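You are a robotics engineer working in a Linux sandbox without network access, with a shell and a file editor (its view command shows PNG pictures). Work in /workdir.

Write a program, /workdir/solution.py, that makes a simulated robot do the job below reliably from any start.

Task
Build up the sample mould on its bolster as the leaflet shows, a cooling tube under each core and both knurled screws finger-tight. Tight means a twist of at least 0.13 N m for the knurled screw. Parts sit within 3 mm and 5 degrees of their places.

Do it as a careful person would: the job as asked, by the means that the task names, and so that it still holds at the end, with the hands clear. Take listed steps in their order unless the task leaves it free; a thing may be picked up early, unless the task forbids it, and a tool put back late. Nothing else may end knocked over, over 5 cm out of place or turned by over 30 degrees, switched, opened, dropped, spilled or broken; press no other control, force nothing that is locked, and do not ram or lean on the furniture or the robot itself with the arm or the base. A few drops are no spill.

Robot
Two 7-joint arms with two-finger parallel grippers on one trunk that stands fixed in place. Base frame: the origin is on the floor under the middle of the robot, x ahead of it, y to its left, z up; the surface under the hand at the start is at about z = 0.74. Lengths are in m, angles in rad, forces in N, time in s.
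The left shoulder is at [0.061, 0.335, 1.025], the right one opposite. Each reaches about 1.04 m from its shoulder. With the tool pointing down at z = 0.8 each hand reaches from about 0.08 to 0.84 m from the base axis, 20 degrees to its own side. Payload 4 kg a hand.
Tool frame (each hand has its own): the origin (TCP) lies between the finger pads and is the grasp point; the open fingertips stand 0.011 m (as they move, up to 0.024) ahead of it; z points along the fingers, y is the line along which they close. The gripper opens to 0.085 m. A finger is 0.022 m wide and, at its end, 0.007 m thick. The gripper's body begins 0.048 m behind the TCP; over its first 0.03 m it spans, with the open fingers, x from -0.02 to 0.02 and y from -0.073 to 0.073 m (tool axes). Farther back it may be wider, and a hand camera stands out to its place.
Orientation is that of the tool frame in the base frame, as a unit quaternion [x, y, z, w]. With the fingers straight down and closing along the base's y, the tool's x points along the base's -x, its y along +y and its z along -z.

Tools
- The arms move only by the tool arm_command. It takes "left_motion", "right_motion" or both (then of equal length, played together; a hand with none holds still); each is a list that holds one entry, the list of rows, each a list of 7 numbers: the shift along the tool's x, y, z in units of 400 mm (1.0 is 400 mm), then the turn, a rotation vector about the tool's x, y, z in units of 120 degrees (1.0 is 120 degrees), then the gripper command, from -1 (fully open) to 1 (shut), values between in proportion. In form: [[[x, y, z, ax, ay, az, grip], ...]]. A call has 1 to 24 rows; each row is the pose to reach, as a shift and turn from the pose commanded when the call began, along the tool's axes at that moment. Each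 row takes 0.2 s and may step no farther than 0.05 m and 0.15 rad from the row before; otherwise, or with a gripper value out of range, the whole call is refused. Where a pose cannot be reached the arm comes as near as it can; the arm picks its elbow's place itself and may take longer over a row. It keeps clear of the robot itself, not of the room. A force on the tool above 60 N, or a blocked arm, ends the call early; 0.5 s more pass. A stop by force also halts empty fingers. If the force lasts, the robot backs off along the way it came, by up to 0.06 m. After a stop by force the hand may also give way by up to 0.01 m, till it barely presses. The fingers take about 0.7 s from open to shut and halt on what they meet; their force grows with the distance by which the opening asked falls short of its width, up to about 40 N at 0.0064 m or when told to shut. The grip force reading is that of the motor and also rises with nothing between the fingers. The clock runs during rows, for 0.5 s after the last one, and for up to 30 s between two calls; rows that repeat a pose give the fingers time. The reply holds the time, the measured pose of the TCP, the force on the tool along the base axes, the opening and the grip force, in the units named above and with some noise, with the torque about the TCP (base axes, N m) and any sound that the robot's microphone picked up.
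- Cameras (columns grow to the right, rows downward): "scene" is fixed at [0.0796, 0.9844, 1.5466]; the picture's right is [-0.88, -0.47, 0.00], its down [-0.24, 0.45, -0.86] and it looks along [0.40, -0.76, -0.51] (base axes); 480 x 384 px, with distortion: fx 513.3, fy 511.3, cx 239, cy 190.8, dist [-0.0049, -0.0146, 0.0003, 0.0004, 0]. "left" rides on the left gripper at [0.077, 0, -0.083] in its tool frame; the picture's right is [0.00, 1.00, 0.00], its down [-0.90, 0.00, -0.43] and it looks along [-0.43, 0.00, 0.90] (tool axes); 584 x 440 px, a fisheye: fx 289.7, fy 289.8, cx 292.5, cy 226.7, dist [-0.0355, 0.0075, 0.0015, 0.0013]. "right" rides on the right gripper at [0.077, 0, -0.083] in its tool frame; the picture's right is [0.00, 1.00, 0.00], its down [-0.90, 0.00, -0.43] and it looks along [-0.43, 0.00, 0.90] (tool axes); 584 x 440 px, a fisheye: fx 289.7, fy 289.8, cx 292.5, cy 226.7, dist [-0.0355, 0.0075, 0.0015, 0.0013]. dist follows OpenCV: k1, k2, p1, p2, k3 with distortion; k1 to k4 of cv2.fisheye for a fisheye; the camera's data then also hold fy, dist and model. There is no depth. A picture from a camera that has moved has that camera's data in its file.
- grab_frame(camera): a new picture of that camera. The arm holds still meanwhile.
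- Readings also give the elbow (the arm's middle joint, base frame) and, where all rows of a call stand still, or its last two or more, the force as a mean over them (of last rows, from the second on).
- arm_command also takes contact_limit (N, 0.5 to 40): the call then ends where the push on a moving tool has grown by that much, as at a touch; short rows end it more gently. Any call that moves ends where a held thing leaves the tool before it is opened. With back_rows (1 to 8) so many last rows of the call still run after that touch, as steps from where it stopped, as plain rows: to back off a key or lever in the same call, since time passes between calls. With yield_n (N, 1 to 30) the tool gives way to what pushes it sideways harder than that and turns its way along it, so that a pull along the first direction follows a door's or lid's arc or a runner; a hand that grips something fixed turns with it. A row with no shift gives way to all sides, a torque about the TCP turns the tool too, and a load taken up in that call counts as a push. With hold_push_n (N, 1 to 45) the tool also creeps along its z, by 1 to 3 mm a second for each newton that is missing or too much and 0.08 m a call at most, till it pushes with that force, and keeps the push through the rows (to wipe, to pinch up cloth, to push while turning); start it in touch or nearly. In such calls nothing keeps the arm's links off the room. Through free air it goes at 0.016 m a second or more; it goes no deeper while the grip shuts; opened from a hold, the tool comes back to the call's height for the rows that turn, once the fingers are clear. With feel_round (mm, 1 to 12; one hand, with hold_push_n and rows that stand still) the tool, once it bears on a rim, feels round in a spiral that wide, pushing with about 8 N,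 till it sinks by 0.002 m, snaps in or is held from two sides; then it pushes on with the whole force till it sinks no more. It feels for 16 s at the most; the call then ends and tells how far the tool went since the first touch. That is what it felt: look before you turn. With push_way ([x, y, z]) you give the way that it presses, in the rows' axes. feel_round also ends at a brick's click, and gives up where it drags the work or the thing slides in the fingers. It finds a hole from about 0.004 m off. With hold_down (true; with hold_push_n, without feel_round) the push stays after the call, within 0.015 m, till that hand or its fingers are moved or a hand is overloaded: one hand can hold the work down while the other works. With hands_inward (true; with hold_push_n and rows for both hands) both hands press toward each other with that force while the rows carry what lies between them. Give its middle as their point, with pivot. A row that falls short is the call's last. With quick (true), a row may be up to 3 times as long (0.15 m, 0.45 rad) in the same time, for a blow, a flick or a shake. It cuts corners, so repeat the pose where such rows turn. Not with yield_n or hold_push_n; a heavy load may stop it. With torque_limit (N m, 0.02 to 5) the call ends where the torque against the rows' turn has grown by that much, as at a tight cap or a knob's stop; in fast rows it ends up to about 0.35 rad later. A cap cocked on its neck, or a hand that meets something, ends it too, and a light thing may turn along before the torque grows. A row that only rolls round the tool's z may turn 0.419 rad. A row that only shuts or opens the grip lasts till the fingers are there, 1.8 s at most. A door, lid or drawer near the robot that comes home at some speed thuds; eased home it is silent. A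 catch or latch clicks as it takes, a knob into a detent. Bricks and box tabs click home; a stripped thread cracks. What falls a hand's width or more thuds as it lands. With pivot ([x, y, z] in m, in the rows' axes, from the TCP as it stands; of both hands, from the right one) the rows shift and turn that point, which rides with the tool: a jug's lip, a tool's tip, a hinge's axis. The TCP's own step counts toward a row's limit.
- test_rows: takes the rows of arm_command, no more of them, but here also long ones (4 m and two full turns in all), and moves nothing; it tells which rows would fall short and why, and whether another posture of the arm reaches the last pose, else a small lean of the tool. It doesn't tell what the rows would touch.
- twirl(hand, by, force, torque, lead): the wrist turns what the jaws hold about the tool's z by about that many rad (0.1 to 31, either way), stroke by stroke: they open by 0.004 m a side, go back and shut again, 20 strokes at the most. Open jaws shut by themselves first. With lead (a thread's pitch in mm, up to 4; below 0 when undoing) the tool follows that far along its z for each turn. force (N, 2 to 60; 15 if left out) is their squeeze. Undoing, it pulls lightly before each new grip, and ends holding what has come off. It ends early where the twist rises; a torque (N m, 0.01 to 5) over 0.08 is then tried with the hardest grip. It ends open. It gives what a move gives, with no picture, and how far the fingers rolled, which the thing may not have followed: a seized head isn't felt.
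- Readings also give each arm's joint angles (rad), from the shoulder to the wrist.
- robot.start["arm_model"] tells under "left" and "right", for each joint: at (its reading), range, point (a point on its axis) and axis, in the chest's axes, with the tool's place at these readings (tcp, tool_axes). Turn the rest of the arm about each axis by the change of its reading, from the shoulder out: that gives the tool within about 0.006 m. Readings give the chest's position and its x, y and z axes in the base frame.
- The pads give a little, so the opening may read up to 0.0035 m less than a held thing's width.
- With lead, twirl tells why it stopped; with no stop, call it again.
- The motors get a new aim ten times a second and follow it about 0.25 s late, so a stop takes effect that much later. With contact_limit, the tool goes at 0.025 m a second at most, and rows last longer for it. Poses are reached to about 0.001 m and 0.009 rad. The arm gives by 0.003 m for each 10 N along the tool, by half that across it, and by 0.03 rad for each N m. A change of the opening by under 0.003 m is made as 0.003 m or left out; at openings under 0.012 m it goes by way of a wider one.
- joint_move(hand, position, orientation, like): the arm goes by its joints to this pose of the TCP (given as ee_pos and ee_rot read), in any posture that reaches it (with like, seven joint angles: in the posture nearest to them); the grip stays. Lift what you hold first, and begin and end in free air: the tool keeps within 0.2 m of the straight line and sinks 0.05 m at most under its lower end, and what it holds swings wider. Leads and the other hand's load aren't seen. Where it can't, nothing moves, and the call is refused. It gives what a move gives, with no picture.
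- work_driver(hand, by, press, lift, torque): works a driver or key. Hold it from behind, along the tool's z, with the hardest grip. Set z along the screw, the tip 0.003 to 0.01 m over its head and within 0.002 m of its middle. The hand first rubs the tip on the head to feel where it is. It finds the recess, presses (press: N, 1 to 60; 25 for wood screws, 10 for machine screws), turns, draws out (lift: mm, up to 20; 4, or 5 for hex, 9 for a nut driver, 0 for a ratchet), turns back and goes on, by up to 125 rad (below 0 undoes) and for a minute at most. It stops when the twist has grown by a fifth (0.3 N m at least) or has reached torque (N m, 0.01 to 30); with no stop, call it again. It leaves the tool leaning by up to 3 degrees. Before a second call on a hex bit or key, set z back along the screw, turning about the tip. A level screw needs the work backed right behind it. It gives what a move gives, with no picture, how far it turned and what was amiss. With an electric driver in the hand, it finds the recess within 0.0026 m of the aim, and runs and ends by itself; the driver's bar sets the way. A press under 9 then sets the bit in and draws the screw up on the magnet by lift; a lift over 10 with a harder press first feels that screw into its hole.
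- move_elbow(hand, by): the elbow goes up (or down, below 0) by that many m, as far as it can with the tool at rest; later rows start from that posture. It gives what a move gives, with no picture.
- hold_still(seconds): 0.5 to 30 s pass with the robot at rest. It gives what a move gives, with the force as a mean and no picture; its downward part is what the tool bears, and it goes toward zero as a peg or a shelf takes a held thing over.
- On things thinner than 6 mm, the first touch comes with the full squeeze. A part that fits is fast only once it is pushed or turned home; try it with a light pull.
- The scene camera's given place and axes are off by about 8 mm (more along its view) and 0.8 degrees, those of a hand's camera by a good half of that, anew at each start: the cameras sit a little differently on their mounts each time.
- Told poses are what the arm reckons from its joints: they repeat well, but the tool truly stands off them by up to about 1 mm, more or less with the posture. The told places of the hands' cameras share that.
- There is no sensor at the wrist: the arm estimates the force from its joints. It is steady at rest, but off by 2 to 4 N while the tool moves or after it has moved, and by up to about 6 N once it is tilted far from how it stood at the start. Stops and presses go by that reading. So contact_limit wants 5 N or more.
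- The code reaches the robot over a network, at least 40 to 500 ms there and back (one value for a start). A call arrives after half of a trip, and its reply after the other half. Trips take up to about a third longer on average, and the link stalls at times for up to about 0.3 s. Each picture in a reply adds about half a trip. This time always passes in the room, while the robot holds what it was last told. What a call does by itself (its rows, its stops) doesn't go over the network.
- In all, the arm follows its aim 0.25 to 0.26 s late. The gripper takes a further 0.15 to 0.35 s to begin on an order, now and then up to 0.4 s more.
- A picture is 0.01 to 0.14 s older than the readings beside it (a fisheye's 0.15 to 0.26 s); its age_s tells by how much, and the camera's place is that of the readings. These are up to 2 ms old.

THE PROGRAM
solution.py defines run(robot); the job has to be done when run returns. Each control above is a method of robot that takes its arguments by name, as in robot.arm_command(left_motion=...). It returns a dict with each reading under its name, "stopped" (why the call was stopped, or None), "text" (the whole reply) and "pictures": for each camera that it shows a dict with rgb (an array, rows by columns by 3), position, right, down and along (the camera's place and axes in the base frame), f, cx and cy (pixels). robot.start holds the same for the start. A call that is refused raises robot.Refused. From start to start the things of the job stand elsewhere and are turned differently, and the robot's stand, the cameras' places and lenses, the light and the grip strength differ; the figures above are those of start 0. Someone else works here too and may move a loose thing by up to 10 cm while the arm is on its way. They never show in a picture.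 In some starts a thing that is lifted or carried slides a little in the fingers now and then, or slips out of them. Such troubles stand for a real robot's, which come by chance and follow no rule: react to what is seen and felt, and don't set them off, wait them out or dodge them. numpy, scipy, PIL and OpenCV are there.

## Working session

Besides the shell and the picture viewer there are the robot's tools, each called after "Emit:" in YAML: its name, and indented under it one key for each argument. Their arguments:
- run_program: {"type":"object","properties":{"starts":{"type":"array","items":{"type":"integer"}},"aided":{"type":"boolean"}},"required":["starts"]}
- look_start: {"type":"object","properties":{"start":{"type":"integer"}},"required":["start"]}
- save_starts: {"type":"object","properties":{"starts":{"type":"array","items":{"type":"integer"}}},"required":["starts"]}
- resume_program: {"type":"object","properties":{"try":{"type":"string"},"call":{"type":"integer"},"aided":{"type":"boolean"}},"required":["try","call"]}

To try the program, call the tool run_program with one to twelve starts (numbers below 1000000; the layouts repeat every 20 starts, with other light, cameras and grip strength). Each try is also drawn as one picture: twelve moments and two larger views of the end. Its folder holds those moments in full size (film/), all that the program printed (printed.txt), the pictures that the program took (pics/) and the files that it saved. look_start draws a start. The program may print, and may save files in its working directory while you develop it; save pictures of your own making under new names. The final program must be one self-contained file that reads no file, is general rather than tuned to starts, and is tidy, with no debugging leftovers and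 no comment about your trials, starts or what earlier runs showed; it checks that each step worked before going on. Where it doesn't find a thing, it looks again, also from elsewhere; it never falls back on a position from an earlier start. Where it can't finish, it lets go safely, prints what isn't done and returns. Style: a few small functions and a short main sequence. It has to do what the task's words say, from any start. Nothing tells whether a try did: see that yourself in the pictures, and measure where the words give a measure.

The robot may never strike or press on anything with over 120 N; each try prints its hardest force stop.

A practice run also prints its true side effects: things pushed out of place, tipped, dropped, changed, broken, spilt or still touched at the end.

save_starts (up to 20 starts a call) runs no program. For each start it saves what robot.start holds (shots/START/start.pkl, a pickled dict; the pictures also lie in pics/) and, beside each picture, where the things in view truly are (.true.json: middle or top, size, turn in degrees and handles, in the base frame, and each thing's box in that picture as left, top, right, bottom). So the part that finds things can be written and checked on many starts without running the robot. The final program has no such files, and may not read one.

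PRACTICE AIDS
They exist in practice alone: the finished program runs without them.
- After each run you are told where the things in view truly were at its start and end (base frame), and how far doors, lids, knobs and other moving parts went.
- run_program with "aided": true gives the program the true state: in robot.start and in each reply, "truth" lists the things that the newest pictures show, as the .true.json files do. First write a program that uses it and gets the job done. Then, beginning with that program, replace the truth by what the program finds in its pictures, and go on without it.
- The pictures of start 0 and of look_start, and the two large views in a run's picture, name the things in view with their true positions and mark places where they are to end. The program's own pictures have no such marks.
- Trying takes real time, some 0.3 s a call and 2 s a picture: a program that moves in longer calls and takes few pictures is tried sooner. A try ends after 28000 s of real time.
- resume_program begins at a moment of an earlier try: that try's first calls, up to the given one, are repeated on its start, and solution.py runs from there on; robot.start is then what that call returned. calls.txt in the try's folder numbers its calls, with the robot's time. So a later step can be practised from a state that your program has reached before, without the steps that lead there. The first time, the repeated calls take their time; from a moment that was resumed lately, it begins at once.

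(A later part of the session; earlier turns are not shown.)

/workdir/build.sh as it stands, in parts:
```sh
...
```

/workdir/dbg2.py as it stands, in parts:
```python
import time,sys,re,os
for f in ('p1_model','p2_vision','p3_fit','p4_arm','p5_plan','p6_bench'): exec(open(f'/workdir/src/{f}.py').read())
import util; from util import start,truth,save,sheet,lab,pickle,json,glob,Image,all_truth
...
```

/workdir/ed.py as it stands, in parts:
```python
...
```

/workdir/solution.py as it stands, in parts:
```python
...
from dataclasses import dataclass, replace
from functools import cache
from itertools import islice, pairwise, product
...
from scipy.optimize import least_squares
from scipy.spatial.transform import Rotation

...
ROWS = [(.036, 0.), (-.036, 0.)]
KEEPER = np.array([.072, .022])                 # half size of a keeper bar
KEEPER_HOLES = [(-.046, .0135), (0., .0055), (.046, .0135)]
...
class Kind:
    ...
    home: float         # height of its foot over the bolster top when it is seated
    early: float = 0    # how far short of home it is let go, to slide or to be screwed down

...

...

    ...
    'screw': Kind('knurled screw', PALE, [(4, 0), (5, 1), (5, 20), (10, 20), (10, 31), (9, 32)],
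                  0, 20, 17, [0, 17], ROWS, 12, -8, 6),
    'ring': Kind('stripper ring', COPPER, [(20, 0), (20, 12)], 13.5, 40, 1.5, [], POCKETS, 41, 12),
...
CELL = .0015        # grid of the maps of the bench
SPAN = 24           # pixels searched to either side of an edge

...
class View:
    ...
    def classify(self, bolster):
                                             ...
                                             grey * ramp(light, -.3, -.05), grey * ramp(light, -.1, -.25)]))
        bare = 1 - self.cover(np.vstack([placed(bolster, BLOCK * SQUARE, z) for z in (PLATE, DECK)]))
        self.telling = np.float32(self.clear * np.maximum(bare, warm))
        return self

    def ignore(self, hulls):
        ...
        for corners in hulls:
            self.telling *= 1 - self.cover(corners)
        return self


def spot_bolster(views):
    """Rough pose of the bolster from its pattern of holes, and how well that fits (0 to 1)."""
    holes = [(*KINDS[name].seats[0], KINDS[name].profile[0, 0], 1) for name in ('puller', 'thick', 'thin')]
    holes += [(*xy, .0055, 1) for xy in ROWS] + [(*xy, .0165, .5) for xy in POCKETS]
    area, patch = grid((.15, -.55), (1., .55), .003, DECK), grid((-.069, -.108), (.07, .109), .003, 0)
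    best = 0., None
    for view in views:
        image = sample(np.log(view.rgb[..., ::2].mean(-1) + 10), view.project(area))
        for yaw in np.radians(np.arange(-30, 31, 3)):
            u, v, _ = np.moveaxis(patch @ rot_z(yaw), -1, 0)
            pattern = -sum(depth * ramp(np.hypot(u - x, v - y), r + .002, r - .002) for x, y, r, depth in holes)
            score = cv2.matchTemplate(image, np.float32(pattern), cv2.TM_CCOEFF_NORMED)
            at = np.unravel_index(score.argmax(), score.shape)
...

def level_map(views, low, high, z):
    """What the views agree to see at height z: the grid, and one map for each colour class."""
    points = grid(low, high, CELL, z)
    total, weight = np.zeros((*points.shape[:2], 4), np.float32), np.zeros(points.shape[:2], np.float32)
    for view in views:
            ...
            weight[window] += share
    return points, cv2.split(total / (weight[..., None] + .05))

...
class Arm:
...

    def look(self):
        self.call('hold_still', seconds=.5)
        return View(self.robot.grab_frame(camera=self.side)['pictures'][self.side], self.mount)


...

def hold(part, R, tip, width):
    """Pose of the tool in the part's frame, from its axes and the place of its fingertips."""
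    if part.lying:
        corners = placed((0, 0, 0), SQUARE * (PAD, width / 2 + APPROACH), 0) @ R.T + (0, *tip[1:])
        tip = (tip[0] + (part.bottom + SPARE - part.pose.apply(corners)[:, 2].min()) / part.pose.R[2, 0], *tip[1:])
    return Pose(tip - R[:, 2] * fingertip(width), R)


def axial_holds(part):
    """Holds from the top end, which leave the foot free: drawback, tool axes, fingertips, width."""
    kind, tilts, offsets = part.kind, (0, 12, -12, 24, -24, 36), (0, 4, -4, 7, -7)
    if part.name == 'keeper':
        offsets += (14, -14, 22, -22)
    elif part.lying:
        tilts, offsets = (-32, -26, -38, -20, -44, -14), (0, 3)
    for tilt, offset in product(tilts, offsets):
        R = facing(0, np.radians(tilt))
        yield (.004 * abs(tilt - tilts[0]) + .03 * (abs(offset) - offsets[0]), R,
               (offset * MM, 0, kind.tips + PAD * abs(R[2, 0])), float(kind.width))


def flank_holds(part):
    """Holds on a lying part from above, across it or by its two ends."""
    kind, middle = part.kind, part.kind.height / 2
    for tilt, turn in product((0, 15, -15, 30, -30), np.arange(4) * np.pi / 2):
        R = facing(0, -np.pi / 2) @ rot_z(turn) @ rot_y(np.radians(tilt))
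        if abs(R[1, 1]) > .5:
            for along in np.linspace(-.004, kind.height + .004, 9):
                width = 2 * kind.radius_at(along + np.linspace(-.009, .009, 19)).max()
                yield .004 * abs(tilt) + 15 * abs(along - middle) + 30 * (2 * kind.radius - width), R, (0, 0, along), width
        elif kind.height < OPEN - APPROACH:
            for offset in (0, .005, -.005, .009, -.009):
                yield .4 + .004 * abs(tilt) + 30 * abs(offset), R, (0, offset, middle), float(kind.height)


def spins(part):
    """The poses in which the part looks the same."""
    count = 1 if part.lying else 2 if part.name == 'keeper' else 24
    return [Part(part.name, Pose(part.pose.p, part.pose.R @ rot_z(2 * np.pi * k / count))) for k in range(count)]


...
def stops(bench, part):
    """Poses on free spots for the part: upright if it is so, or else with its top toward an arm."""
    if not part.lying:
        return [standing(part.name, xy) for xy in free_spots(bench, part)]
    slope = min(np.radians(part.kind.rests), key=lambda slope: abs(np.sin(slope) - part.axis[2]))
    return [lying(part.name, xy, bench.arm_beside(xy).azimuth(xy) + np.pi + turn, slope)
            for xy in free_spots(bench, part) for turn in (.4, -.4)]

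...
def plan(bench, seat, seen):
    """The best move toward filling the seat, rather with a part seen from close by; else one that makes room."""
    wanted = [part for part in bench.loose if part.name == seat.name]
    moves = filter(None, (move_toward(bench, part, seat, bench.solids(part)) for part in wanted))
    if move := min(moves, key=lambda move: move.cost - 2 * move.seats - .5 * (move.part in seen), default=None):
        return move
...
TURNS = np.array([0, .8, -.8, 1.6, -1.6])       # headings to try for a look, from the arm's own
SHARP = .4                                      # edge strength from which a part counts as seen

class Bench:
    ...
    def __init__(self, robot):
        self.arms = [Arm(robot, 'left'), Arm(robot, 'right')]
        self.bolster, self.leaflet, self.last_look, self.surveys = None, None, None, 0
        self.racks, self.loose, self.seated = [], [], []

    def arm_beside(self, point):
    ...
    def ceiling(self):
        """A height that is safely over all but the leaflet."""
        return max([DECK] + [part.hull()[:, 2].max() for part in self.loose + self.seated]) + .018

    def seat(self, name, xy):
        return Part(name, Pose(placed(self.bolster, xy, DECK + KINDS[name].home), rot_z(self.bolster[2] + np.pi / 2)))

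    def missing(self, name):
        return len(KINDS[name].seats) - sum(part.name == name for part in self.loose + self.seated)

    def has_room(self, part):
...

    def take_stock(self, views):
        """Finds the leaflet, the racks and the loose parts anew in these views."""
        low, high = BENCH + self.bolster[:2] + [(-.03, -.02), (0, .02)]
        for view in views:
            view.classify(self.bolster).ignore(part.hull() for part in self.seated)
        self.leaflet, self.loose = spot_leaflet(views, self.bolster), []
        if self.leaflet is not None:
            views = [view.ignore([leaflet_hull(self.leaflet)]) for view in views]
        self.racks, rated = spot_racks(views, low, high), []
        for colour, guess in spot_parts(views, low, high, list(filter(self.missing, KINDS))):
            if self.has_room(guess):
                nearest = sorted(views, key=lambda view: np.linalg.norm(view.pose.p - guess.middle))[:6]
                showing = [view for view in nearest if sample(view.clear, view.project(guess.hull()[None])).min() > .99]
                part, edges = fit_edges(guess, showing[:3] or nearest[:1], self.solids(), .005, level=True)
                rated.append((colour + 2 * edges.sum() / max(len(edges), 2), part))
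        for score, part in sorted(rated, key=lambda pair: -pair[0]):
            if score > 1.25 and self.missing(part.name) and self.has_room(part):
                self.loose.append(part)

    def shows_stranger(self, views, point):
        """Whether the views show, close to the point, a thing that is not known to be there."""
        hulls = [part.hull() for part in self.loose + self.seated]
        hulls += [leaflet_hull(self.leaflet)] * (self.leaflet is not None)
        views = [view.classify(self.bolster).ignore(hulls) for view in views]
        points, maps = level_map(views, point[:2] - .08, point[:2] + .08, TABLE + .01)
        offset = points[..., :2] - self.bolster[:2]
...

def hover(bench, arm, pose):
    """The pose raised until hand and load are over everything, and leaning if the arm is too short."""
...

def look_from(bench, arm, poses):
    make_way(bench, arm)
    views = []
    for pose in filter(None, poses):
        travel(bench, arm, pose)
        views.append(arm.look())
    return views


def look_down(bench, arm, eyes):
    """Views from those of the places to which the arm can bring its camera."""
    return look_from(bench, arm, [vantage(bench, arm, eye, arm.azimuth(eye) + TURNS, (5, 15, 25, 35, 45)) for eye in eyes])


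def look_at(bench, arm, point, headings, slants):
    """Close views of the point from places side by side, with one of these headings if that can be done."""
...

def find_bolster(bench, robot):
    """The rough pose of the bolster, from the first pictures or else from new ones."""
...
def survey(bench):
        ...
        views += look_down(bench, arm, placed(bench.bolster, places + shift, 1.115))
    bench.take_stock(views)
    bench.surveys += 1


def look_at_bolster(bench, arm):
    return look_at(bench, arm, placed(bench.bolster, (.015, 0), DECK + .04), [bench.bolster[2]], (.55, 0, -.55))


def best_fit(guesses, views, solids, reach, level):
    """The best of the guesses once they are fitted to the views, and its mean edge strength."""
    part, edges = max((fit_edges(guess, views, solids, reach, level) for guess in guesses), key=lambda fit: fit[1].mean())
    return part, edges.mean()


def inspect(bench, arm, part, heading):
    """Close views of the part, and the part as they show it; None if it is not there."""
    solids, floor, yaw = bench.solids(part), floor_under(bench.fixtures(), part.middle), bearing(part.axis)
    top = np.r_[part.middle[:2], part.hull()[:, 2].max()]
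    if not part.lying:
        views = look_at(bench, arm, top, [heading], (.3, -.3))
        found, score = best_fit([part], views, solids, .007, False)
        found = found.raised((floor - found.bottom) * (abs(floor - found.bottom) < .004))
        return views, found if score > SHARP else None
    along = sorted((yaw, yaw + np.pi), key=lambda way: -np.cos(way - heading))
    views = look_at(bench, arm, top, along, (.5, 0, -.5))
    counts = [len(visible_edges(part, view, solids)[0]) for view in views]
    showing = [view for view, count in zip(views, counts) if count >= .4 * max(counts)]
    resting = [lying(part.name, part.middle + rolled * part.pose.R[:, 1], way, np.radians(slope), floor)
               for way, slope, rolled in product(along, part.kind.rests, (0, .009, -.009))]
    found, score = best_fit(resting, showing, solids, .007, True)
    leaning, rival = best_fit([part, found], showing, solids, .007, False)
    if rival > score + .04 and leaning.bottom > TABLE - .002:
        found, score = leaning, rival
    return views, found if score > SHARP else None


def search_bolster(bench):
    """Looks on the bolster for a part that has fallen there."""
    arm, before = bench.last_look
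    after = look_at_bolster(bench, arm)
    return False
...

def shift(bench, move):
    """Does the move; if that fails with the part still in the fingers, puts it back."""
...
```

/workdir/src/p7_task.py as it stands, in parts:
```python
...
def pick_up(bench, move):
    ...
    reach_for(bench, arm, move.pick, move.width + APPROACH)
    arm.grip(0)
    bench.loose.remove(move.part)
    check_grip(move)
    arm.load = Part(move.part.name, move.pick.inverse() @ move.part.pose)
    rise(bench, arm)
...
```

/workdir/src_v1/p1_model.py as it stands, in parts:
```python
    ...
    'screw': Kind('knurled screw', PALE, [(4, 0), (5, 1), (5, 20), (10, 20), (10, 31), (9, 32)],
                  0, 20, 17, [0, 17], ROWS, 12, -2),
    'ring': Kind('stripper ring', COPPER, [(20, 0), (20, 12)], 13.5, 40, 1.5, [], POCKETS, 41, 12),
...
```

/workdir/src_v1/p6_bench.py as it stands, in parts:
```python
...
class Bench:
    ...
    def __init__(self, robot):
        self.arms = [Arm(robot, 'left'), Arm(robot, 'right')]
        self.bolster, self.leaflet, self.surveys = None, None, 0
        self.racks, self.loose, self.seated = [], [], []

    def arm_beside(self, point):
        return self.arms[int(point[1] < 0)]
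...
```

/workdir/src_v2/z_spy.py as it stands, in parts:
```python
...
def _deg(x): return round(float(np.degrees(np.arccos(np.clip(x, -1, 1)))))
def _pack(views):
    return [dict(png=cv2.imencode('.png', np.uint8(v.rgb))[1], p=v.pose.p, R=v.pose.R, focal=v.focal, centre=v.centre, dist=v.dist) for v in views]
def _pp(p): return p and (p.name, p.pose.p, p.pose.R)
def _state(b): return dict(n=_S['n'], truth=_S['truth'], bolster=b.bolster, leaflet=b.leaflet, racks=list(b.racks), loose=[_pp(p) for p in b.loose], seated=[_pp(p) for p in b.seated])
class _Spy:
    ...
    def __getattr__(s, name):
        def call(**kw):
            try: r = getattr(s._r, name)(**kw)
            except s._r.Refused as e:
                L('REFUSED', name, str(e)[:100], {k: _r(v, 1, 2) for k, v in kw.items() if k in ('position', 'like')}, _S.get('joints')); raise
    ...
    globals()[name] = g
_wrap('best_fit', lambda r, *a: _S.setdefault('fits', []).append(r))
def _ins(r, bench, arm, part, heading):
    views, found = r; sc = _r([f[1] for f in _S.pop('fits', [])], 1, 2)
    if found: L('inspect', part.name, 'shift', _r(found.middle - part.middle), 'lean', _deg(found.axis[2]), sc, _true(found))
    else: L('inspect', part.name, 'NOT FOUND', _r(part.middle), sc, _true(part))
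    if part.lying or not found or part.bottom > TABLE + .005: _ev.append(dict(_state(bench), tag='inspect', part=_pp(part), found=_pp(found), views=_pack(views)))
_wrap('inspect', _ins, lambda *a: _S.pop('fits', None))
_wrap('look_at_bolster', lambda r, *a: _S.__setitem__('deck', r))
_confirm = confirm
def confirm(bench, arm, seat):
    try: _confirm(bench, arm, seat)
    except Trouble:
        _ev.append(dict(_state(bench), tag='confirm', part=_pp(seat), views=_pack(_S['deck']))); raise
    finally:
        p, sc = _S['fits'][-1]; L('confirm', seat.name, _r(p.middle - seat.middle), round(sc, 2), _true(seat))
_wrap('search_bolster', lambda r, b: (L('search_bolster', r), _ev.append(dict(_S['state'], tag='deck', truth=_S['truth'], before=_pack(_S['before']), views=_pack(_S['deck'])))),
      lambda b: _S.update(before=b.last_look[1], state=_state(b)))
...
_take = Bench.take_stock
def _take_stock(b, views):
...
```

View /workdir/v/tints.png

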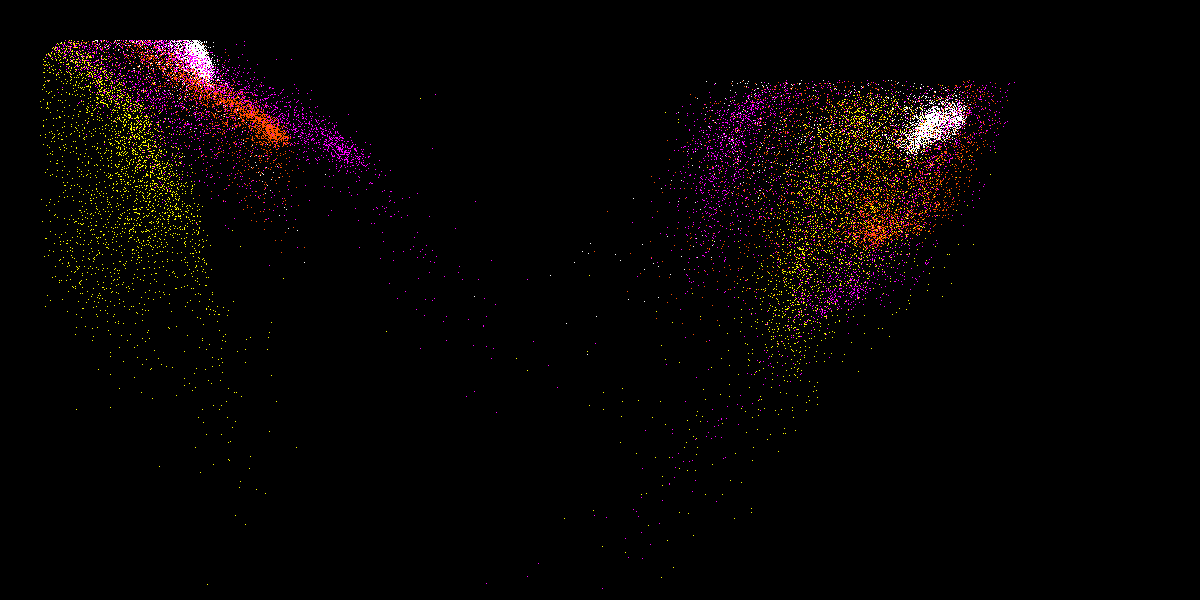

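```bash
cd /workdir && export OMP_NUM_THREADS=1 OPENBLAS_NUM_THREADS=1 && cat > /tmp/e.py <<'E'
import sys; sys.path.insert(0,'/workdir')
from ed import *
# ---- model
sub('p1_model','''KEEPER = np.array([.072''','''HOLES = ([(0., 0., .007), (.048, .096, .01), (-.048, -.096, .008)] + [(*xy, .0055) for xy in ROWS]
         + [(*xy, .0165) for xy in POCKETS])    # in the bolster's top: x, y, radius
THREAD = .006                                   # how far a screw goes down as it is tightened
KEEPER = np.array([.072''',
"ROWS, 12, -8, 6),","ROWS, 12, -2),","how far short of home it is let go, to slide or to be screwed down","how far short of home it is let go, to slide down by itself")
# ---- vision
sub('p2_vision','''    holes = [(*KINDS[name].seats[0], KINDS[name].profile[0, 0], 1) for name in ('puller', 'thick', 'thin')]
    holes += [(*xy, .0055, 1) for xy in ROWS] + [(*xy, .0165, .5) for xy in POCKETS]
''','',
"pattern = -sum(depth * ramp(np.hypot(u - x, v - y), r + .002, r - .002) for x, y, r, depth in holes)",
"pattern = -sum(ramp(np.hypot(u - x, v - y), r + .002, r - .002) / (1 + (r > .01)) for x, y, r in HOLES)",
'''        bare = 1 - self.cover(np.vstack([placed(bolster, BLOCK * SQUARE, z) for z in (PLATE, DECK)]))
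        self.telling = np.float32(self.clear * np.maximum(bare, warm))
        return self
''','''        self.telling = self.clear.copy()
        return self

    def ignore_bolster(self, bolster):
        """Leaves out of the maps the grey in front of the bolster."""
        bare = 1 - self.cover(np.vstack([placed(bolster, BLOCK * SQUARE, z) for z in (PLATE, DECK)]))
        self.telling *= np.maximum(bare, self.classes[..., :PALE].max(-1))
        return self
''',
'''            self.telling *= 1 - self.cover(corners)
        return self
''','''            self.telling *= 1 - self.cover(corners)
        return self

    def keep_news(self, old):
        """Keeps the colour classes only where an older view from the same place does not show the same."""
        flat = (np.dstack(np.indices(self.clear.shape)[::-1]) - self.centre) / self.focal
        flat = cv2.fisheye.undistortPoints(flat.reshape(-1, 1, 2), np.eye(3), np.array(self.dist)).reshape(flat.shape)
        rays = np.dstack([flat, np.ones(self.clear.shape)]) @ self.pose.R.T
        uv = old.project(self.pose.p + rays * (DECK - self.pose.p[2]) / np.minimum(rays[..., 2:], -.05))
        now, then = (cv2.GaussianBlur(image, (0, 0), .8) + 20 for image in (self.rgb, sample(old.rgb, uv)))
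        gain = np.median(now / then, (0, 1))
        now, then = (np.log(np.minimum(image, 275 * np.minimum(gain, 1))) for image in (now, then * gain))
        change = np.linalg.norm(now - np.clip(now, cv2.erode(then, None), cv2.dilate(then, None)), axis=-1)
        self.classes *= np.maximum(ramp(change, .04, .16), self.clear - sample(old.telling, uv))[..., None]
        return self
''',
'''def level_map(views, low, high, z):''','''def level_map(views, low, high, z, step=CELL, quorum=.1):''',
"    points = grid(low, high, CELL, z)\n    total","    points = grid(low, high, step, z)\n    total",
"total / (weight[..., None] + .05)","total / np.maximum(weight[..., None] + .05, quorum)")
open('/workdir/src/p3_fit.py','a').write('''

def best_fit(guesses, views, solids, reach, freedom):
    """The best of the guesses once they are fitted to the views, and its mean edge strength."""
    fits = [fit_edges(guess, views, solids, reach, freedom) for guess in guesses]
    return max(((part, edges.mean()) for part, edges in fits), key=lambda fit: fit[1])


def measure(part, views, solids, floor):
    """The part as close views show it, at rest unless it clearly leans; and its edge strength."""
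    name, middle, yaw = part.name, part.middle, bearing(part.axis)
    if part.lying:
        guesses = [lying(name, middle + rolled * part.pose.R[:, 1], way, np.radians(slope), floor)
                   for way, slope, rolled in product((yaw, yaw + np.pi), part.kind.rests, (0, .009, -.009))]
        guesses = [guess for guess in guesses if abs(guess.middle[2] - middle[2]) < .008] or [part]
    else:
        guesses = [posed(name, middle, rot_z(bearing(part.pose.R[:, 0])))]
    counts = [len(visible_edges(part, view, solids)[0]) for view in views]
    views = [view for view, count in zip(views, counts) if count >= .4 * max(counts)]
    found, score = best_fit(guesses, views, solids, .007, LEVEL if part.lying else RISING)
    leaning, rival = best_fit([part, found], views, solids, .007, FREE)
    if rival > score + .04 and leaning.bottom > TABLE - .002:
        return leaning, rival
    return found.raised((floor - found.bottom) * (abs(floor - found.bottom) < .004)), score


@cache
def probes(name):
    """Points in a part and just around it, from its middle, and how much each counts."""
    part, rng = standing(name, (0, 0)), np.random.default_rng(0)
    points = np.stack(np.mgrid[[slice(-a, a, MM) for a in abs(part.hull() - part.middle).max(0) + .005]], -1)
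    body = inside(part, points + UP * part.kind.height / 2)
    shell = ndimage.binary_dilation(body, iterations=4) & ~body
    return np.vstack([rng.choice(points[body], 150), rng.choice(points[shell], 150)]), np.repeat([1, -.6], 150) / 150


class Cloud:
    """The space that the views agree to see filled with the colours of one kind of part."""

    def __init__(self, name, views, low, high, bolster, solids):
        self.name, self.origin = name, np.r_[low, TABLE]
        shades = (BRASS, COPPER) if KINDS[name].colour < PALE else (PALE, DARK)
        levels = (level_map(views, low, high, z, VOXEL, 1.5)[1] for z in np.arange(TABLE, DECK + .1, VOXEL))
        self.density = np.dstack([np.minimum(sum(maps[shade] for shade in shades), 1) ** 2 for maps in levels])
        cells = np.argwhere(self.density > .05)
        points = self.origin + cells * VOXEL
        holes = [(*placed(bolster, hole[:2], 0)[:2], 0, 0, 0, hole[2], 1) for hole in HOLES]
        taken = np.any([distances(points, solid)[0] < -.002 for solid in solids], 0)
        self.density[tuple(cells[taken & (distances(points, holes).min(0) > 0)].T)] = 0

    def fill(self, middle, R):
        """How well parts with these middles and axes fill the cloud."""
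        points, weights = probes(self.name)
        cells = (middle[..., None, :] + points @ np.swapaxes(R, -1, -2) - self.origin) / VOXEL
        return ndimage.map_coordinates(self.density, np.moveaxis(cells, -1, 0), order=0) @ weights

    def guesses(self, count=800):
        """Different poses in which a part fills the cloud well, best first, found by random climbs."""
        rng, lever = np.random.default_rng(0), np.linalg.norm(probes(self.name)[0], axis=1).max()
        smooth = ndimage.gaussian_filter(self.density, KINDS[self.name].radius / 2 / VOXEL)
        middle = self.origin + rng.choice(np.argwhere(smooth >= .5 * smooth.max()), count) * VOXEL
        R = turned(rng.normal(size=(count, 3)) * 2)
        score = self.fill(middle, R)
        for spread in np.geomspace(.012, .001, 80):
            shift, turn = rng.normal(size=(2, count, 3)) * rng.random((2, count, 1)) * spread
            tries = middle + shift, turned(2 * turn / lever) @ R
            rival = self.fill(*tries)
            for old, new in zip((middle, R, score), (*tries, rival)):
                old[rival > score] = new[rival > score]
        found = []
        for i in np.argsort(-score)[:np.sum(score > FILLED)]:
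            part = posed(self.name, middle[i], R[i])
            if len(found) < 30 and all(directed_hausdorff(part.hull(), other.hull())[0] > .006 for other in found):
                found.append(part)
        return found

    def pick(self, guesses, views, solids):
        """That of the guesses which, fitted to close views, best explains both their edges and the cloud."""
        def merit(part, edges):
            counts = [len(visible_edges(part, view, solids)[0]) for view in views]
            return max((edges - .25) @ counts, 0) * self.fill(part.middle, part.pose.R)

        return max((fit_edges(guess, views, solids, .008, FREE) for guess in guesses), key=lambda fit: merit(*fit))[0]
''')
sub('p1_model','from scipy.spatial.transform','from scipy.spatial.distance import directed_hausdorff\nfrom scipy.spatial.transform')
sub('p2_vision','''SPAN = 24 ''','''VOXEL = .0025       # grid of the search for a part in any pose
FILLED = .2         # how well such a part must fill what is seen there
SPAN = 24 ''')
# ---- plan
swap('p5_plan','def hold(part','def spins','''def hold(part, R, tip, width):
    """Pose of the tool in the part's frame; on a lying part the fingertips keep off the floor."""
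    if part.lying and part.kind.rests:
        rest = lying(part.name, (0, 0), 0, rest_slope(part))
        corners = rest.pose.apply(placed((0, 0, 0), SQUARE * (PAD, width / 2 + APPROACH), 0) @ R.T + tip)
        tip = (tip[0] + max(0, TABLE + SPARE - corners[:, 2].min()) / rest.pose.R[2, 0], *tip[1:])
    return Pose(tip - R[:, 2] * fingertip(width), R)


def rest_slope(part):
    """The slope, nearest to its own, at which the part can lie on its side."""
    return min(np.radians(part.kind.rests or [0]), key=lambda slope: abs(np.sin(slope) - part.axis[2]))


def axial_holds(part):
    """Holds from the top end, which leave the foot free: drawback, tool axes, fingertips, width."""
    kind, tilts, offsets = part.kind, (0, 12, -12, 24, -24, 36), (0, 4, -4, 7, -7)
    if part.name == 'keeper':
        offsets += (14, -14, 22, -22, 36, -36, 50, -50)
    elif part.lying:
        tilts, offsets = (-32, -26, -38, -20, -44, -14, -54), (0, 4, 7)
    for tilt, offset in product(tilts, offsets):
        R = facing(0, np.radians(tilt))
        yield (.004 * abs(tilt - tilts[0]) + .03 * abs(offset), R,
               (offset * MM, 0, kind.tips + PAD * abs(R[2, 0])), float(kind.width))


def flank_holds(part):
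    """Holds on a lying part from above, across it or by its two ends."""
    kind, middle = part.kind, part.kind.height / 2
    depths = [(0, min(kind.radius, .012)), (.6, .003)]
    for tilt, turn, (drawback, depth) in product((0, 15, -15, 30, -30, 50, -50), np.arange(4) * np.pi / 2, depths):
        R, drawback = facing(0, -np.pi / 2) @ rot_z(turn) @ rot_y(np.radians(tilt)), drawback + .004 * abs(tilt)
        if abs(R[1, 1]) > .5:
            for along in np.linspace(-.004, kind.height + .004, 9):
                width = 2 * kind.radius_at(along + np.linspace(-.009, .009, 19)).max()
                yield drawback + 15 * abs(along - middle) + 30 * (2 * kind.radius - width), R, (-depth, 0, along), width
        elif kind.height < OPEN - APPROACH and abs(tilt) < 40:
            for offset in (0, .005, -.005, .009, -.009):
                yield drawback + .4 + 30 * abs(offset), R, (-depth, offset, middle), float(kind.height)


''')
sub('p5_plan',"count = 1 if part.lying else 2 if part.name == 'keeper' else 24","count = 2 if part.name == 'keeper' else 24 if abs(part.axis[2]) > .9 else 1",
'''    if not part.lying:
        return [standing(part.name, xy) for xy in free_spots(bench, part)]
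    slope = min(np.radians(part.kind.rests), key=lambda slope: abs(np.sin(slope) - part.axis[2]))
    return [lying(part.name, xy, bench.arm_beside(xy).azimuth(xy) + np.pi + turn, slope)
''','''    if not part.lying or part.name == 'keeper':
        return [standing(part.name, xy) for xy in free_spots(bench, part)]
    return [lying(part.name, xy, bench.arm_beside(xy).azimuth(xy) + np.pi + turn, rest_slope(part))
''','''    wanted = [part for part in bench.loose if part.name == seat.name]
''','''    wanted = [part for part in bench.loose if part.name == seat.name]
    wanted = list(filter(bench.on_bolster, wanted)) or wanted
''')
# ---- bench
sub('p6_bench','''        self.bolster, self.leaflet, self.last_look, self.surveys = None, None, None, 0
        self.racks, self.loose, self.seated = [], [], []
''','''        self.bolster, self.leaflet, self.surveys = None, None, 0
        self.racks, self.loose, self.seated = [], [], []
        self.overview, self.top_views = [], []      # earlier views of bench and bolster, to tell what is new
''','''        """A height that is safely over all but the leaflet."""
        return max([DECK] + [part.hull()[:, 2].max() for part in self.loose + self.seated]) + .018

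    def seat(self, name, xy):
        return Part(name, Pose(placed(self.bolster, xy, DECK + KINDS[name].home), rot_z(self.bolster[2] + np.pi / 2)))

    def missing(self, name):
        return len(KINDS[name].seats) - sum(part.name == name for part in self.loose + self.seated)
''','''        """A height that is safely over all but the leaflet, even if a lost part stands on the bolster."""
        tops = [part.hull()[:, 2].max() for part in self.loose + self.seated]
        return max([DECK] + tops + [DECK + KINDS[name].height for name in self.lost()]) + .018

    def free_seats(self, name):
        seats = [standing(name, placed(self.bolster, xy, 0), self.bolster[2] + np.pi / 2, DECK + KINDS[name].home)
                 for xy in KINDS[name].seats]
        taken = [part.middle for part in self.seated if part.name == name]
        return [seat for seat in seats if all(np.linalg.norm(seat.middle - middle) > .02 for middle in taken)]

    def lost(self):
        """The kinds of which not all parts are accounted for, the longest first."""
        names = [part.name for part in self.loose + self.seated + [arm.load for arm in self.arms] if part]
        kinds = [name for name, kind in KINDS.items() if names.count(name) < len(kind.seats)]
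        return sorted(kinds, key=lambda name: -KINDS[name].height)

    def on_bolster(self, part):
        return floor_under(bolster_solids(self.bolster), part.middle) == DECK

    def bounds(self):
        return BENCH + self.bolster[:2] + [(-.03, -.02), (0, .02)]

    def sift(self, views, parts):
        """Prepares views of the bench so that the bolster, the leaflet and these parts are left out."""
        hulls = [part.hull() for part in parts] + ([] if self.leaflet is None else [leaflet_hull(self.leaflet)])
        return [view.ignore_bolster(self.bolster).ignore(hulls) for view in views]
''')
swap('p6_bench','    def take_stock','def hover','''    def take_stock(self, views):
        """Finds the leaflet, the racks and the loose parts on the bench anew in these views."""
        self.leaflet, self.loose = None, list(filter(self.on_bolster, self.loose))
        self.leaflet = spot_leaflet(self.sift(views, self.loose + self.seated), self.bolster)
        self.racks, rated = spot_racks(self.sift(views, []), *self.bounds()), []
        for colour, guess in spot_parts(views, *self.bounds(), self.lost()):
            if self.has_room(guess):
                nearest = sorted(views, key=lambda view: np.linalg.norm(view.pose.p - guess.middle))[:6]
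                showing = [view for view in nearest if sample(view.clear, view.project(guess.hull()[None])).min() > .99]
                part, edges = fit_edges(guess, showing[:3] or nearest[:1], self.solids(), .005, LEVEL)
                rated.append((colour + 2 * edges.sum() / max(len(edges), 2), part))
        for score, part in sorted(rated, key=lambda pair: -pair[0]):
            if score > 1.25 and part.name in self.lost() and self.has_room(part):
                self.loose.append(part)

    def shows_stranger(self, views, point):
        """Whether the views show, close to the point, a thing that is not known to be there."""
        points, maps = level_map(self.sift(views, self.loose + self.seated), point[:2] - .08, point[:2] + .08, TABLE + .01)
        offset = points[..., :2] - self.bolster[:2]
        on_bench = ((BENCH[0] + .02 < offset) & (offset < BENCH[1] - .04)).all(-1)
        unknown = distances(points.reshape(-1, 3), near(self.solids()[1:], point, .2)).min(0, initial=1) > .012
        return ndimage.binary_erosion((sum(maps) > .6) & on_bench & unknown.reshape(on_bench.shape), np.ones((4, 4))).any()


''')
swap('p6_bench','def look_from','def look_down','''def look_from(bench, arm, poses):
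    make_way(bench, arm)
    views = []
    for pose in filter(None, poses):
        travel(bench, arm, pose)
        views.append(arm.look(pose))
    return [view.classify(bench.bolster) for view in views] if bench.bolster is not None else views


def look_again(bench, earlier):
    """Views from the places from which the earlier ones were taken."""
    return [view for old in earlier for view in look_from(bench, old.arm, [old.stand])]


''')
swap('p6_bench','def look_at(','def find_bolster','''def look_at(bench, arm, point, headings, slants, height=.14):
    """Close views of the point from places over it (ahead, left), with one of these headings if that can be done."""
    height = max(height, bench.ceiling() + .095 - point[2])
    for heading in (*headings, *arm.azimuth(point) + TURNS):
        poses = [vantage(bench, arm, point + height * rot_z(heading) @ (ahead, left, 1), [heading],
                         np.arange(max(0, -55 * ahead), 50, 12)) for ahead, left in slants]
        if all(poses):
            return look_from(bench, arm, poses)
    raise Trouble('a place cannot be looked at')


''')
swap('p6_bench','''    bench.take_stock(views)
    bench.surveys += 1''',None,'''    bench.take_stock(views)
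    bench.surveys += 1
    return bench.sift(views, bench.loose)


def look_at_bolster(bench):
    middle = placed(bench.bolster, (0, 0), DECK + .04)
    return look_at(bench, bench.arm_beside(middle), middle, [bench.bolster[2]], AROUND * .85, .18)


def top_of(part):
    return np.r_[part.middle[:2], part.hull()[:, 2].max()]


def inspect(bench, arm, part, heading):
    """Close views of the part, and the part as they show it; None if it is not there."""
    if part.lying:
        along = sorted(bearing(part.axis) + np.array([0, np.pi]), key=lambda way: -np.cos(way - heading))
        views = look_at(bench, arm, top_of(part), along, [(0, .5), (0, 0), (0, -.5)])
    else:
        views = look_at(bench, arm, top_of(part), [heading], [(0, .3), (0, -.3)])
    found, score = measure(part, views, bench.solids(part), floor_under(bench.fixtures(), part.middle))
    return views, found if score > SHARP or bench.on_bolster(part) else None


def sits(bench, seat, views):
    """Whether the views show the part that has come to the seat to be upright and down in it."""
    part, _ = measure(seat, views, bench.solids(), TABLE)
    off = part.at(seat.kind.height) - seat.at(seat.kind.height) - views[0].arm.bias
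    return np.hypot(*off[:2]) < .0025 and -.006 < off[2] < .0025


def find_stray(bench, name, views, low, high):
    """Looks from close by at what the views show to be new and like the part; true if that is the part."""
    solids = bench.solids()
    cloud = Cloud(name, views, low, high, bench.bolster, solids)
    seats = [seat for seat in bench.free_seats(name) if cloud.fill(seat.middle, seat.pose.R) > FILLED / 2]
    if not (guesses := cloud.guesses() + seats):
        return False
    bench.loose.append(guesses[0])
    try:
        close = look_at(bench, bench.arm_beside(guesses[0].middle), top_of(guesses[0]), [], [*AROUND, (0, 0)])
    finally:
        bench.loose.pop()
    part = cloud.pick([guess for guess in guesses if np.linalg.norm(guess.middle - guesses[0].middle) < .07], close, solids)
    part, score = measure(part, close, solids, floor_under(bench.fixtures(), part.middle))
    for seat in seats:
        if np.linalg.norm(part.middle - seat.middle) < .006 and not part.lying and sits(bench, seat, close):
            bench.seated.append(seat)
            bench.top_views = look_again(bench, bench.top_views)
            return True
    if score > SHARP or bench.on_bolster(part):
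        bench.loose.append(part)
    return part in bench.loose


def search_bolster(bench):
    """Looks on and beside the bolster for the lost parts."""
    views = [view.keep_news(old) for view, old in zip(look_again(bench, bench.top_views), bench.top_views)]
    for view in views:
        view.ignore(part.hull() for part in bench.loose)
    for name in bench.lost():
        find_stray(bench, name, views, bench.bolster[:2] - (.15, .19), bench.bolster[:2] + (.15, .19))


def shows(views, part):
    """Whether the views show the colours of the part at its place."""
    points = part.middle + probes(part.name)[0][:150] @ part.pose.R.T
    nearest = sorted(views, key=lambda view: np.linalg.norm(view.pose.p - part.middle))[:6]
    shares = np.array([sample(view.telling, view.project(points[None]))[0] for view in nearest])
    colours = np.array([sample(view.classes, view.project(points[None]))[0] for view in nearest])
    shades = colours[..., :PALE] if part.kind.colour < PALE else colours[..., PALE:]
    return (shades.sum(-1) * shares).sum() > .35 * shares.sum()


def search_bench(bench):
    """Sees which parts have left their places on the bench, and looks for the lost ones in any pose."""
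    views = bench.sift(look_again(bench, bench.overview), bench.seated)
    bench.loose = [part for part in bench.loose if bench.on_bolster(part) or shows(views, part)]
    views = [view.keep_news(old) for view, old in zip(views, bench.overview)]
    for name in bench.lost():
        while name in bench.lost() and find_stray(bench, name, bench.sift(views, bench.loose), *bench.bounds()):
            pass
''')
sub('p6_bench','''SHARP = .4 ''','''AROUND = np.array([(.2, .5), (-.45, 0), (.2, -.5)])     # slants of three looks from all round
SHARP = .4 ''')
sub('p4_arm','''    def look(self):
        self.call('hold_still', seconds=.5)
        return View(self.robot.grab_frame(camera=self.side)['pictures'][self.side], self.mount)
''','''    def look(self, stand):
        """A view from where the hand has been sent."""
        self.call('hold_still', seconds=.5)
        view = View(self.robot.grab_frame(camera=self.side)['pictures'][self.side], self.mount)
        view.arm, view.stand = self, stand
        return view
''')
swap('p7_task','def shift(',None,'''def confirm(bench, seat):
    """Sees that the part sits in its seat, and keeps the views to tell what changes on the bolster."""
    views = look_again(bench, bench.top_views)
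    if not sits(bench, seat, views):
        raise Trouble(f'the {seat.kind.title} does not sit in its place')
    bench.seated.append(seat)
    bench.top_views = views


def shift(bench, move):
    """Does the move; if that fails with the part still in the fingers, puts it back."""
    pick_up(bench, move)
    try:
        if move.seats:
            return insert(bench, move)
        set_down(bench, move, move.place)
        bench.loose.append(move.goal)
    except Trouble:
        if holds(move):
            rise(bench, move.arm)
            set_down(bench, move, move.pick)
        raise


def next_move(bench, seat):
    """The best move toward filling the seat, planned from a close look at the part that it takes."""
    seen = []
    while move := plan(bench, seat, seen):
        if move.part in seen:
            return move
        views, part = inspect(bench, move.arm, move.part, bearing(move.pick.R[:, 0]))
        bench.loose.remove(move.part)
        if part is None:
            raise Trouble(f'a {move.part.kind.title} is no longer where it was')
        bench.loose.append(part)
        seen.append(part)
        if bench.shows_stranger(views, part.middle):
            raise Trouble('something has been moved')
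    raise Trouble(f'no {seat.kind.title} is found where it can be gripped')


def recover(bench, afresh):
    """Frees the hands and finds out where things are now."""
    for arm in bench.arms:
        if arm.opening < OPEN:
            let_go(bench, arm)
    bench.loose = [part for part in bench.loose if not bench.on_bolster(part)]
    if bench.lost():
        search_bolster(bench)
        if not bench.lost() and not afresh:
            return
    search_bench(bench)
    if bench.lost() or afresh:
        survey(bench)


def persist(bench, step, title):
    """Repeats a step until it tells that it is done, and recovers from its setbacks."""
    setbacks, upset = 0, False
    for _ in range(40):
        try:
            if upset:
                recover(bench, afresh=setbacks % 4 == 0)
                upset = False
            if step():
                return
        except Trouble as trouble:
            print('Setback:', trouble)
            setbacks, upset = setbacks + 1, True
            if setbacks == 10:
                break
    raise Trouble(f'gave up on the {title}')


def install(bench, name):
    """Brings a part of the kind into a free seat, or a step nearer to it; true once all are filled."""
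    for seat in bench.free_seats(name)[:1]:
        move = next_move(bench, seat)
        shift(bench, move)
        if move.seats:
            confirm(bench, seat)
    return not bench.free_seats(name)


def tighten(bench, screw):
    """Twirls a screw that stands in its hole down until it is tight, and sees that it is down."""
    head = screw.at(.0245 + fingertip(screw.kind.width))
    arm = min(bench.arms, key=lambda arm: np.linalg.norm(head - arm.shoulder))
    reach_for(bench, arm, Pose(head + arm.bias, facing(arm.azimuth(head))), screw.kind.width + .008)
    tight = any('twist' in (arm.call('twirl', hand=arm.side, by=31, force=15, torque=.25, lead=1.5) or '') for _ in range(4))
    rise(bench, arm)
    arm.grip(OPEN)
    bench.top_views = look_again(bench, bench.top_views)
    bench.seated.remove(screw)
    down = sits(bench, screw.raised(-THREAD), bench.top_views)
    bench.seated.append(screw.raised(-THREAD) if tight and down else screw)
    if not (tight and down):
        raise Trouble('a knurled screw did not get tight')
    return True


def run(robot):
    bench = Bench(robot)
    try:
        bench.bolster = find_bolster(bench, robot)
        measure_bolster(bench)
        bench.overview = survey(bench)
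        bench.top_views = look_at_bolster(bench)
        for name, kind in KINDS.items():
            persist(bench, partial(install, bench, name), kind.title)
            for screw in [part for part in bench.seated if part.name == name == 'screw']:
                persist(bench, partial(tighten, bench, screw), kind.title)
    except Trouble as trouble:
        print('Not done:', trouble)
    for arm in bench.arms:
        park(bench, arm)
''')
sub('p1_model','import cache','import cache, partial')
E
python /tmp/e.py; ./build.sh; python -m pyflakes solution.py 2>&1 | head; sed -n 1,40p t14.py
```

```text
1452 solution.py
python3.13: No module named pyflakes
exec(open('dbg2.py').read()); exec(open('src/p7_task.py').read())
def inspect(b,a,p,h): return [],Part(p.name,p.pose)
Bench.shows_stranger=lambda *a:False
def stock(n):
    B=new_bench(n); B.bolster,B.leaflet,B.racks,L=pickle.load(open(f'/tmp/stock{n}.pkl','rb')); B.loose=[Part(k,Pose(p,R)) for k,p,R in L]; return B
def dry(B):
    out=[]
    for name,kind in KINDS.items():
        for xy in kind.seats:
            goal=B.seat(name,xy)
            for tr in range(5):
                try: m=next_move(B,goal)
                except (Trouble,RecursionError): out.append(f'{name}:NONE{[(p.middle[:2]-B.bolster[:2]).round(3).tolist() for p in B.loose if p.name==name]}'); break
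                B.loose.remove(m.part); tl=np.degrees(np.arccos(-m.pick.R[2,2]))
                g=clearances(m.pick.apply(hand_shape(m.width,m.width+APPROACH)),B.solids()).min()*1e3
                off=abs(m.part.pose.inverse().apply(m.pick.p+m.pick.R[:,2]*fingertip(m.width))[0])*1e3
                if g<2.5 or not m.seats or (name=='keeper' and off>8): out.append(f'{m.part.name}{"" if m.seats else ">"} c{m.cost:.1f} t{tl:.0f} g{g:.1f} w{m.width*1e3:.0f}'+(f' o{off:.0f}' if name=='keeper' else ''))
                if m.seats: B.seated.append(goal); break
                B.loose.append(m.goal)
    return out
if __name__=='__main__':
  for n in map(int,sys.argv[1:]):
    t0=time.time(); o=dry(stock(n)); print(n,round(time.time()-t0),' | '.join(o))
```

```bash
cd /workdir && ls runs/015_start10 runs/015_start10/pics | head -20; grep -n grab runs/015_start10/calls.txt | head -3; du -sh runs; df -h . | tail -1
```

```text
runs/015_start10:
calls.txt
ev.pkl
film
film.png
log.txt
pics
printed.txt
solution.py

runs/015_start10/pics:
000_left.json
000_left.png
000_right.json
000_right.png
000_scene.json
000_scene.png
006_left.json
006_left.png
010_left.json
4:4 18.6 s grab_frame
7:7 22.4 s grab_frame
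10:10 26.2 s grab_frame
3.4G	runs
/dev/vda        252G  4.9G   77G   6% /
```

```bash
cd /workdir && export OMP_NUM_THREADS=1 OPENBLAS_NUM_THREADS=1 && cat > /tmp/e.py <<'E'
import sys; sys.path.insert(0,'/workdir')
from ed import *
sub('p2_vision',"self.telling *= np.maximum(bare, self.classes[..., :PALE].max(-1))","self.telling = np.minimum(self.telling, np.maximum(bare, self.classes[..., :PALE].max(-1)))")
sub('p6_bench',"self.bolster, self.leaflet, self.surveys = None, None, 0","self.bolster, self.leaflet, self.surveys, self.certain = None, None, 0, False")
sub('p7_task',"        if bench.shows_stranger(views, part.middle):","        if not bench.certain and bench.shows_stranger(views, part.middle):",
"    arm.grip(0)\n    bench.loose.remove(move.part)\n","    arm.grip(0)\n    bench.loose.remove(move.part)\n    bench.certain = False\n",
"    if bench.lost() or afresh:\n        survey(bench)\n","    if bench.lost() or afresh:\n        survey(bench)\n        bench.certain = True\n")
swap('z_spy',"def _pack(views)","def _pp",'''def _pack(views):
    return [dict(png=cv2.imencode('.png', np.uint8(v.rgb))[1], p=v.pose.p, R=v.pose.R, focal=v.focal, centre=v.centre, dist=v.dist, bias=v.arm.bias.copy()) for v in views]
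''')
swap('z_spy',"_wrap('best_fit'","_wrap('calibrate'",'''_wrap('best_fit', lambda r, *a: _S.setdefault('fits', []).append(r))
def _fits(): return _r([f[1] for f in _S.pop('fits', [])], 1, 2)
def _ins(r, bench, arm, part, heading):
    views, found = r
    if found: L('inspect', part.name, 'shift', _r(found.middle - part.middle), 'lean', _deg(found.axis[2]), _fits(), _true(found))
    else: L('inspect', part.name, 'NOT FOUND', _r(part.middle), _fits(), _true(part))
    if part.lying or not found or part.bottom > TABLE + .005: _ev.append(dict(_state(bench), tag='inspect', part=_pp(part), found=_pp(found), views=_pack(views)))
_wrap('inspect', _ins, lambda *a: _S.pop('fits', None))
_wrap('measure', lambda r, *a: _S.__setitem__('measured', r))
def _sits(r, bench, seat, views):
    p, sc = _S['measured']; h = seat.kind.height
    L('sits', r, seat.name, _r(p.at(h) - seat.at(h) - views[0].arm.bias), _fits(), _true(seat))
    if not r or seat.name in ('core', 'thick', 'thin'): _ev.append(dict(_state(bench), tag='sits', ok=r, part=_pp(seat), views=_pack(views)))
_wrap('sits', _sits, lambda *a: _S.pop('fits', None))
_wrap('look_at', lambda r, *a: _S.__setitem__('close', r))
_guesses = Cloud.guesses
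def _g(c):
    r = _guesses(c); _S['guess'] = r and (len(r), round(float(c.fill(r[0].middle, r[0].pose.R)), 2), _r(r[0].middle, d=0)); return r
Cloud.guesses = _g
def _stray(r, bench, name, views, low, high):
    m = _S.get('measured'); where = 'deck' if len(views) < 6 else 'bench'
    L('stray', where, name, r, 'guess', _S['guess'], *(('at', _r(m[0].middle, d=0), 'lean', _deg(m[0].axis[2]), _fits(), _true(m[0])) if m else ()), 'cpu', round(_S['cpu']))
    _ev.append(dict(_S['state'], truth=_S['truth'], tag='stray', where=where, name=name, ok=r, found=m and _pp(m[0]), views=_pack(views), before=_pack(_S['olds']) if where == 'deck' else None, close=_pack(_S['close'] or [])))
_wrap('find_stray', _stray, lambda b, *a: _S.update(state=_state(b), olds=b.top_views, close=None, measured=None, fits=[]))
_wrap('shows', lambda r, v, p: r or L('gone', p.name, _r(p.middle, d=0), _true(p)))
_plan = plan
def plan(bench, seat, seen):
    r = _plan(bench, seat, seen)
    if r is None: _ev.append(dict(_state(bench), tag='noplan', part=_pp(seat)))
    return r
''')
sub('z_spy',"    if b.surveys in (1, 2): _ev.append(dict(_state(b), tag='survey', views=_pack(views)))\n    _take(b, views)\n","    _take(b, views)\n    if b.surveys < 2: _ev.append(dict(_state(b), tag='survey', views=_pack(views)))\n",
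"{k: b.missing(k) for k in KINDS if b.missing(k)}","b.lost()","    _sv(b)\n","    return _sv(b)\n","'max_surveys', 6","'max_surveys', 3",
"            try: r = getattr(s._r, name)(**kw)\n","            try: r = _S.get('hook', lambda f, n, kw: f(**kw))(getattr(s._r, name), name, kw)\n")
open('/workdir/src/z_drop.py','w').write('''

_rng = None
def _hook(f, name, kw):
    global _rng
    key = next((k for k in kw if k.endswith('_motion')), None)
    if _S.get('drop') is None or not key: return f(**kw)
    rows = kw[key][0]
    if _S['drop'] >= len(rows): _S['drop'] -= len(rows); return f(**kw)
    k = min(_S.pop('drop'), 17); rows = [list(r) for r in rows[:k + 3]]; rows += [list(rows[-1]) for _ in range(k + 5 - len(rows))]
    for r in rows[k:]: r[6] = max(-1., 1 - 2 * (_S['width'] + .008) / OPEN)
    r = f(**dict(kw, **{key: [rows]})); r = f(**{key: [[[0.] * 6 + [1.]]]}); L('FORCED DROP', _r(r[key.split('_')[0] + '_ee_pos'], d=0))
    return dict(r, stopped='forced drop')
_S['hook'] = _hook
_carry0 = carry
def carry(bench, arm, goal):
    global _rng
    _rng = _rng or np.random.default_rng(int(bench.bolster[0] * 1e7))
    if arm.load is not None and _rng.random() < _ODDS:
        far = np.linalg.norm(goal.p - arm.pose.p) / .02 + 3
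        _S.update(drop=int(far * _rng.random() ** .7), width=float(arm.width))
    try: _carry0(bench, arm, goal)
    finally: _S.pop('drop', None)
_ODDS = .3
''')
sub('../t14'.replace('../','../'),"for xy in kind.seats:\n            goal=B.seat(name,xy)","for goal in B.free_seats(name):")
E
python /tmp/e.py; ./build.sh spy drop; python t19.py 0 6 2>&1 | tail -3
```

```text
1585 solution.py
  File "<string>", line 58, in sift
  File "<string>", line 79, in ignore_bolster
AttributeError: 'View' object has no attribute 'telling'
```

```bash
cd /workdir && export OMP_NUM_THREADS=1 OPENBLAS_NUM_THREADS=1 && sed -i 's/B.take_stock(V)/B.take_stock([v.classify(B.bolster) for v in V])/; s/{k:B.missing(k) for k in KINDS if B.missing(k)}/B.lost()/' t19.py && (python t19.py $(seq 0 9) > /tmp/a.txt 2>&1 & python t19.py $(seq 10 19) > /tmp/b.txt 2>&1; wait); cat /tmp/a.txt /tmp/b.txt; (python t14.py $(seq 0 9) > /tmp/a.txt 2>&1 & python t14.py $(seq 10 19) > /tmp/b.txt 2>&1; wait); cat /tmp/a.txt /tmp/b.txt | cut -c1-200
```

```text
0 17 missing [] bad [] 2
1 19 missing [] bad [('screw', True, 4)] 2
2 19 missing [] bad [] 2
3 17 missing [] bad [] 2
4 18 missing [] bad [] 2
5 19 missing [] bad [] 2
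6 19 missing [] bad [] 2
7 20 missing [] bad [] 2
8 14 missing [] bad [] 2
9 18 missing [] bad [('screw', True, 5)] 2
10 16 missing [] bad [] 2
11 17 missing [] bad [] 2
12 19 missing [] bad [] 2
13 17 missing [] bad [] 2
14 16 missing [] bad [] 2
15 18 missing [] bad [('tube', False, 4)] 2
16 17 missing [] bad [] 2
17 20 missing [] bad [('screw', True, 4)] 2
18 15 missing [] bad [] 2
19 16 missing [] bad [] 2
/workdir/t14.py:13: RuntimeWarning: invalid value encountered in arccos
  B.loose.remove(m.part); tl=np.degrees(np.arccos(-m.pick.R[2,2]))
0 54 thin> c0.0 t0 g26.1 w16
1 32 screw> c0.4 t0 g4.5 w20 | screw> c0.8 tnan g4.5 w32
2 24 screw> c0.4 t0 g4.5 w20 | screw c1.2 t46 g2.1 w20 | screw> c0.4 t0 g4.5 w20 | screw c0.9 t64 g1.7 w20
3 32 
4 12 screw> c0.8 t0 g2.6 w20
5 31 screw> c0.4 t0 g4.5 w20
6 23 
7 14 keeper c0.7 t12 g1.6 w44 o0 | screw> c0.3 t0 g4.5 w20 | screw> c0.4 t0 g4.5 w20
8 16 screw> c0.4 tnan g4.5 w20
9 10 screw> c0.4 t0 g4.5 w20
/workdir/t14.py:13: RuntimeWarning: invalid value encountered in arccos
  B.loose.remove(m.part); tl=np.degrees(np.arccos(-m.pick.R[2,2]))
10 15 
11 19 screw> c0.4 t0 g4.5 w20
12 12 
13 31 screw> c0.5 t0 g4.5 w20
14 17 
15 19 screw> c0.7 t15 g3.9 w20
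16 23 tube> c0.2 t58 g7.2 w10 | keeper c1.1 t36 g1.1 w44 o0 | screw> c0.4 tnan g4.5 w20
17 18 screw> c1.1 t15 g4.5 w10
18 28 screw> c0.6 t0 g4.5 w20 | screw> c1.5 t30 g1.5 w32
19 17 
```

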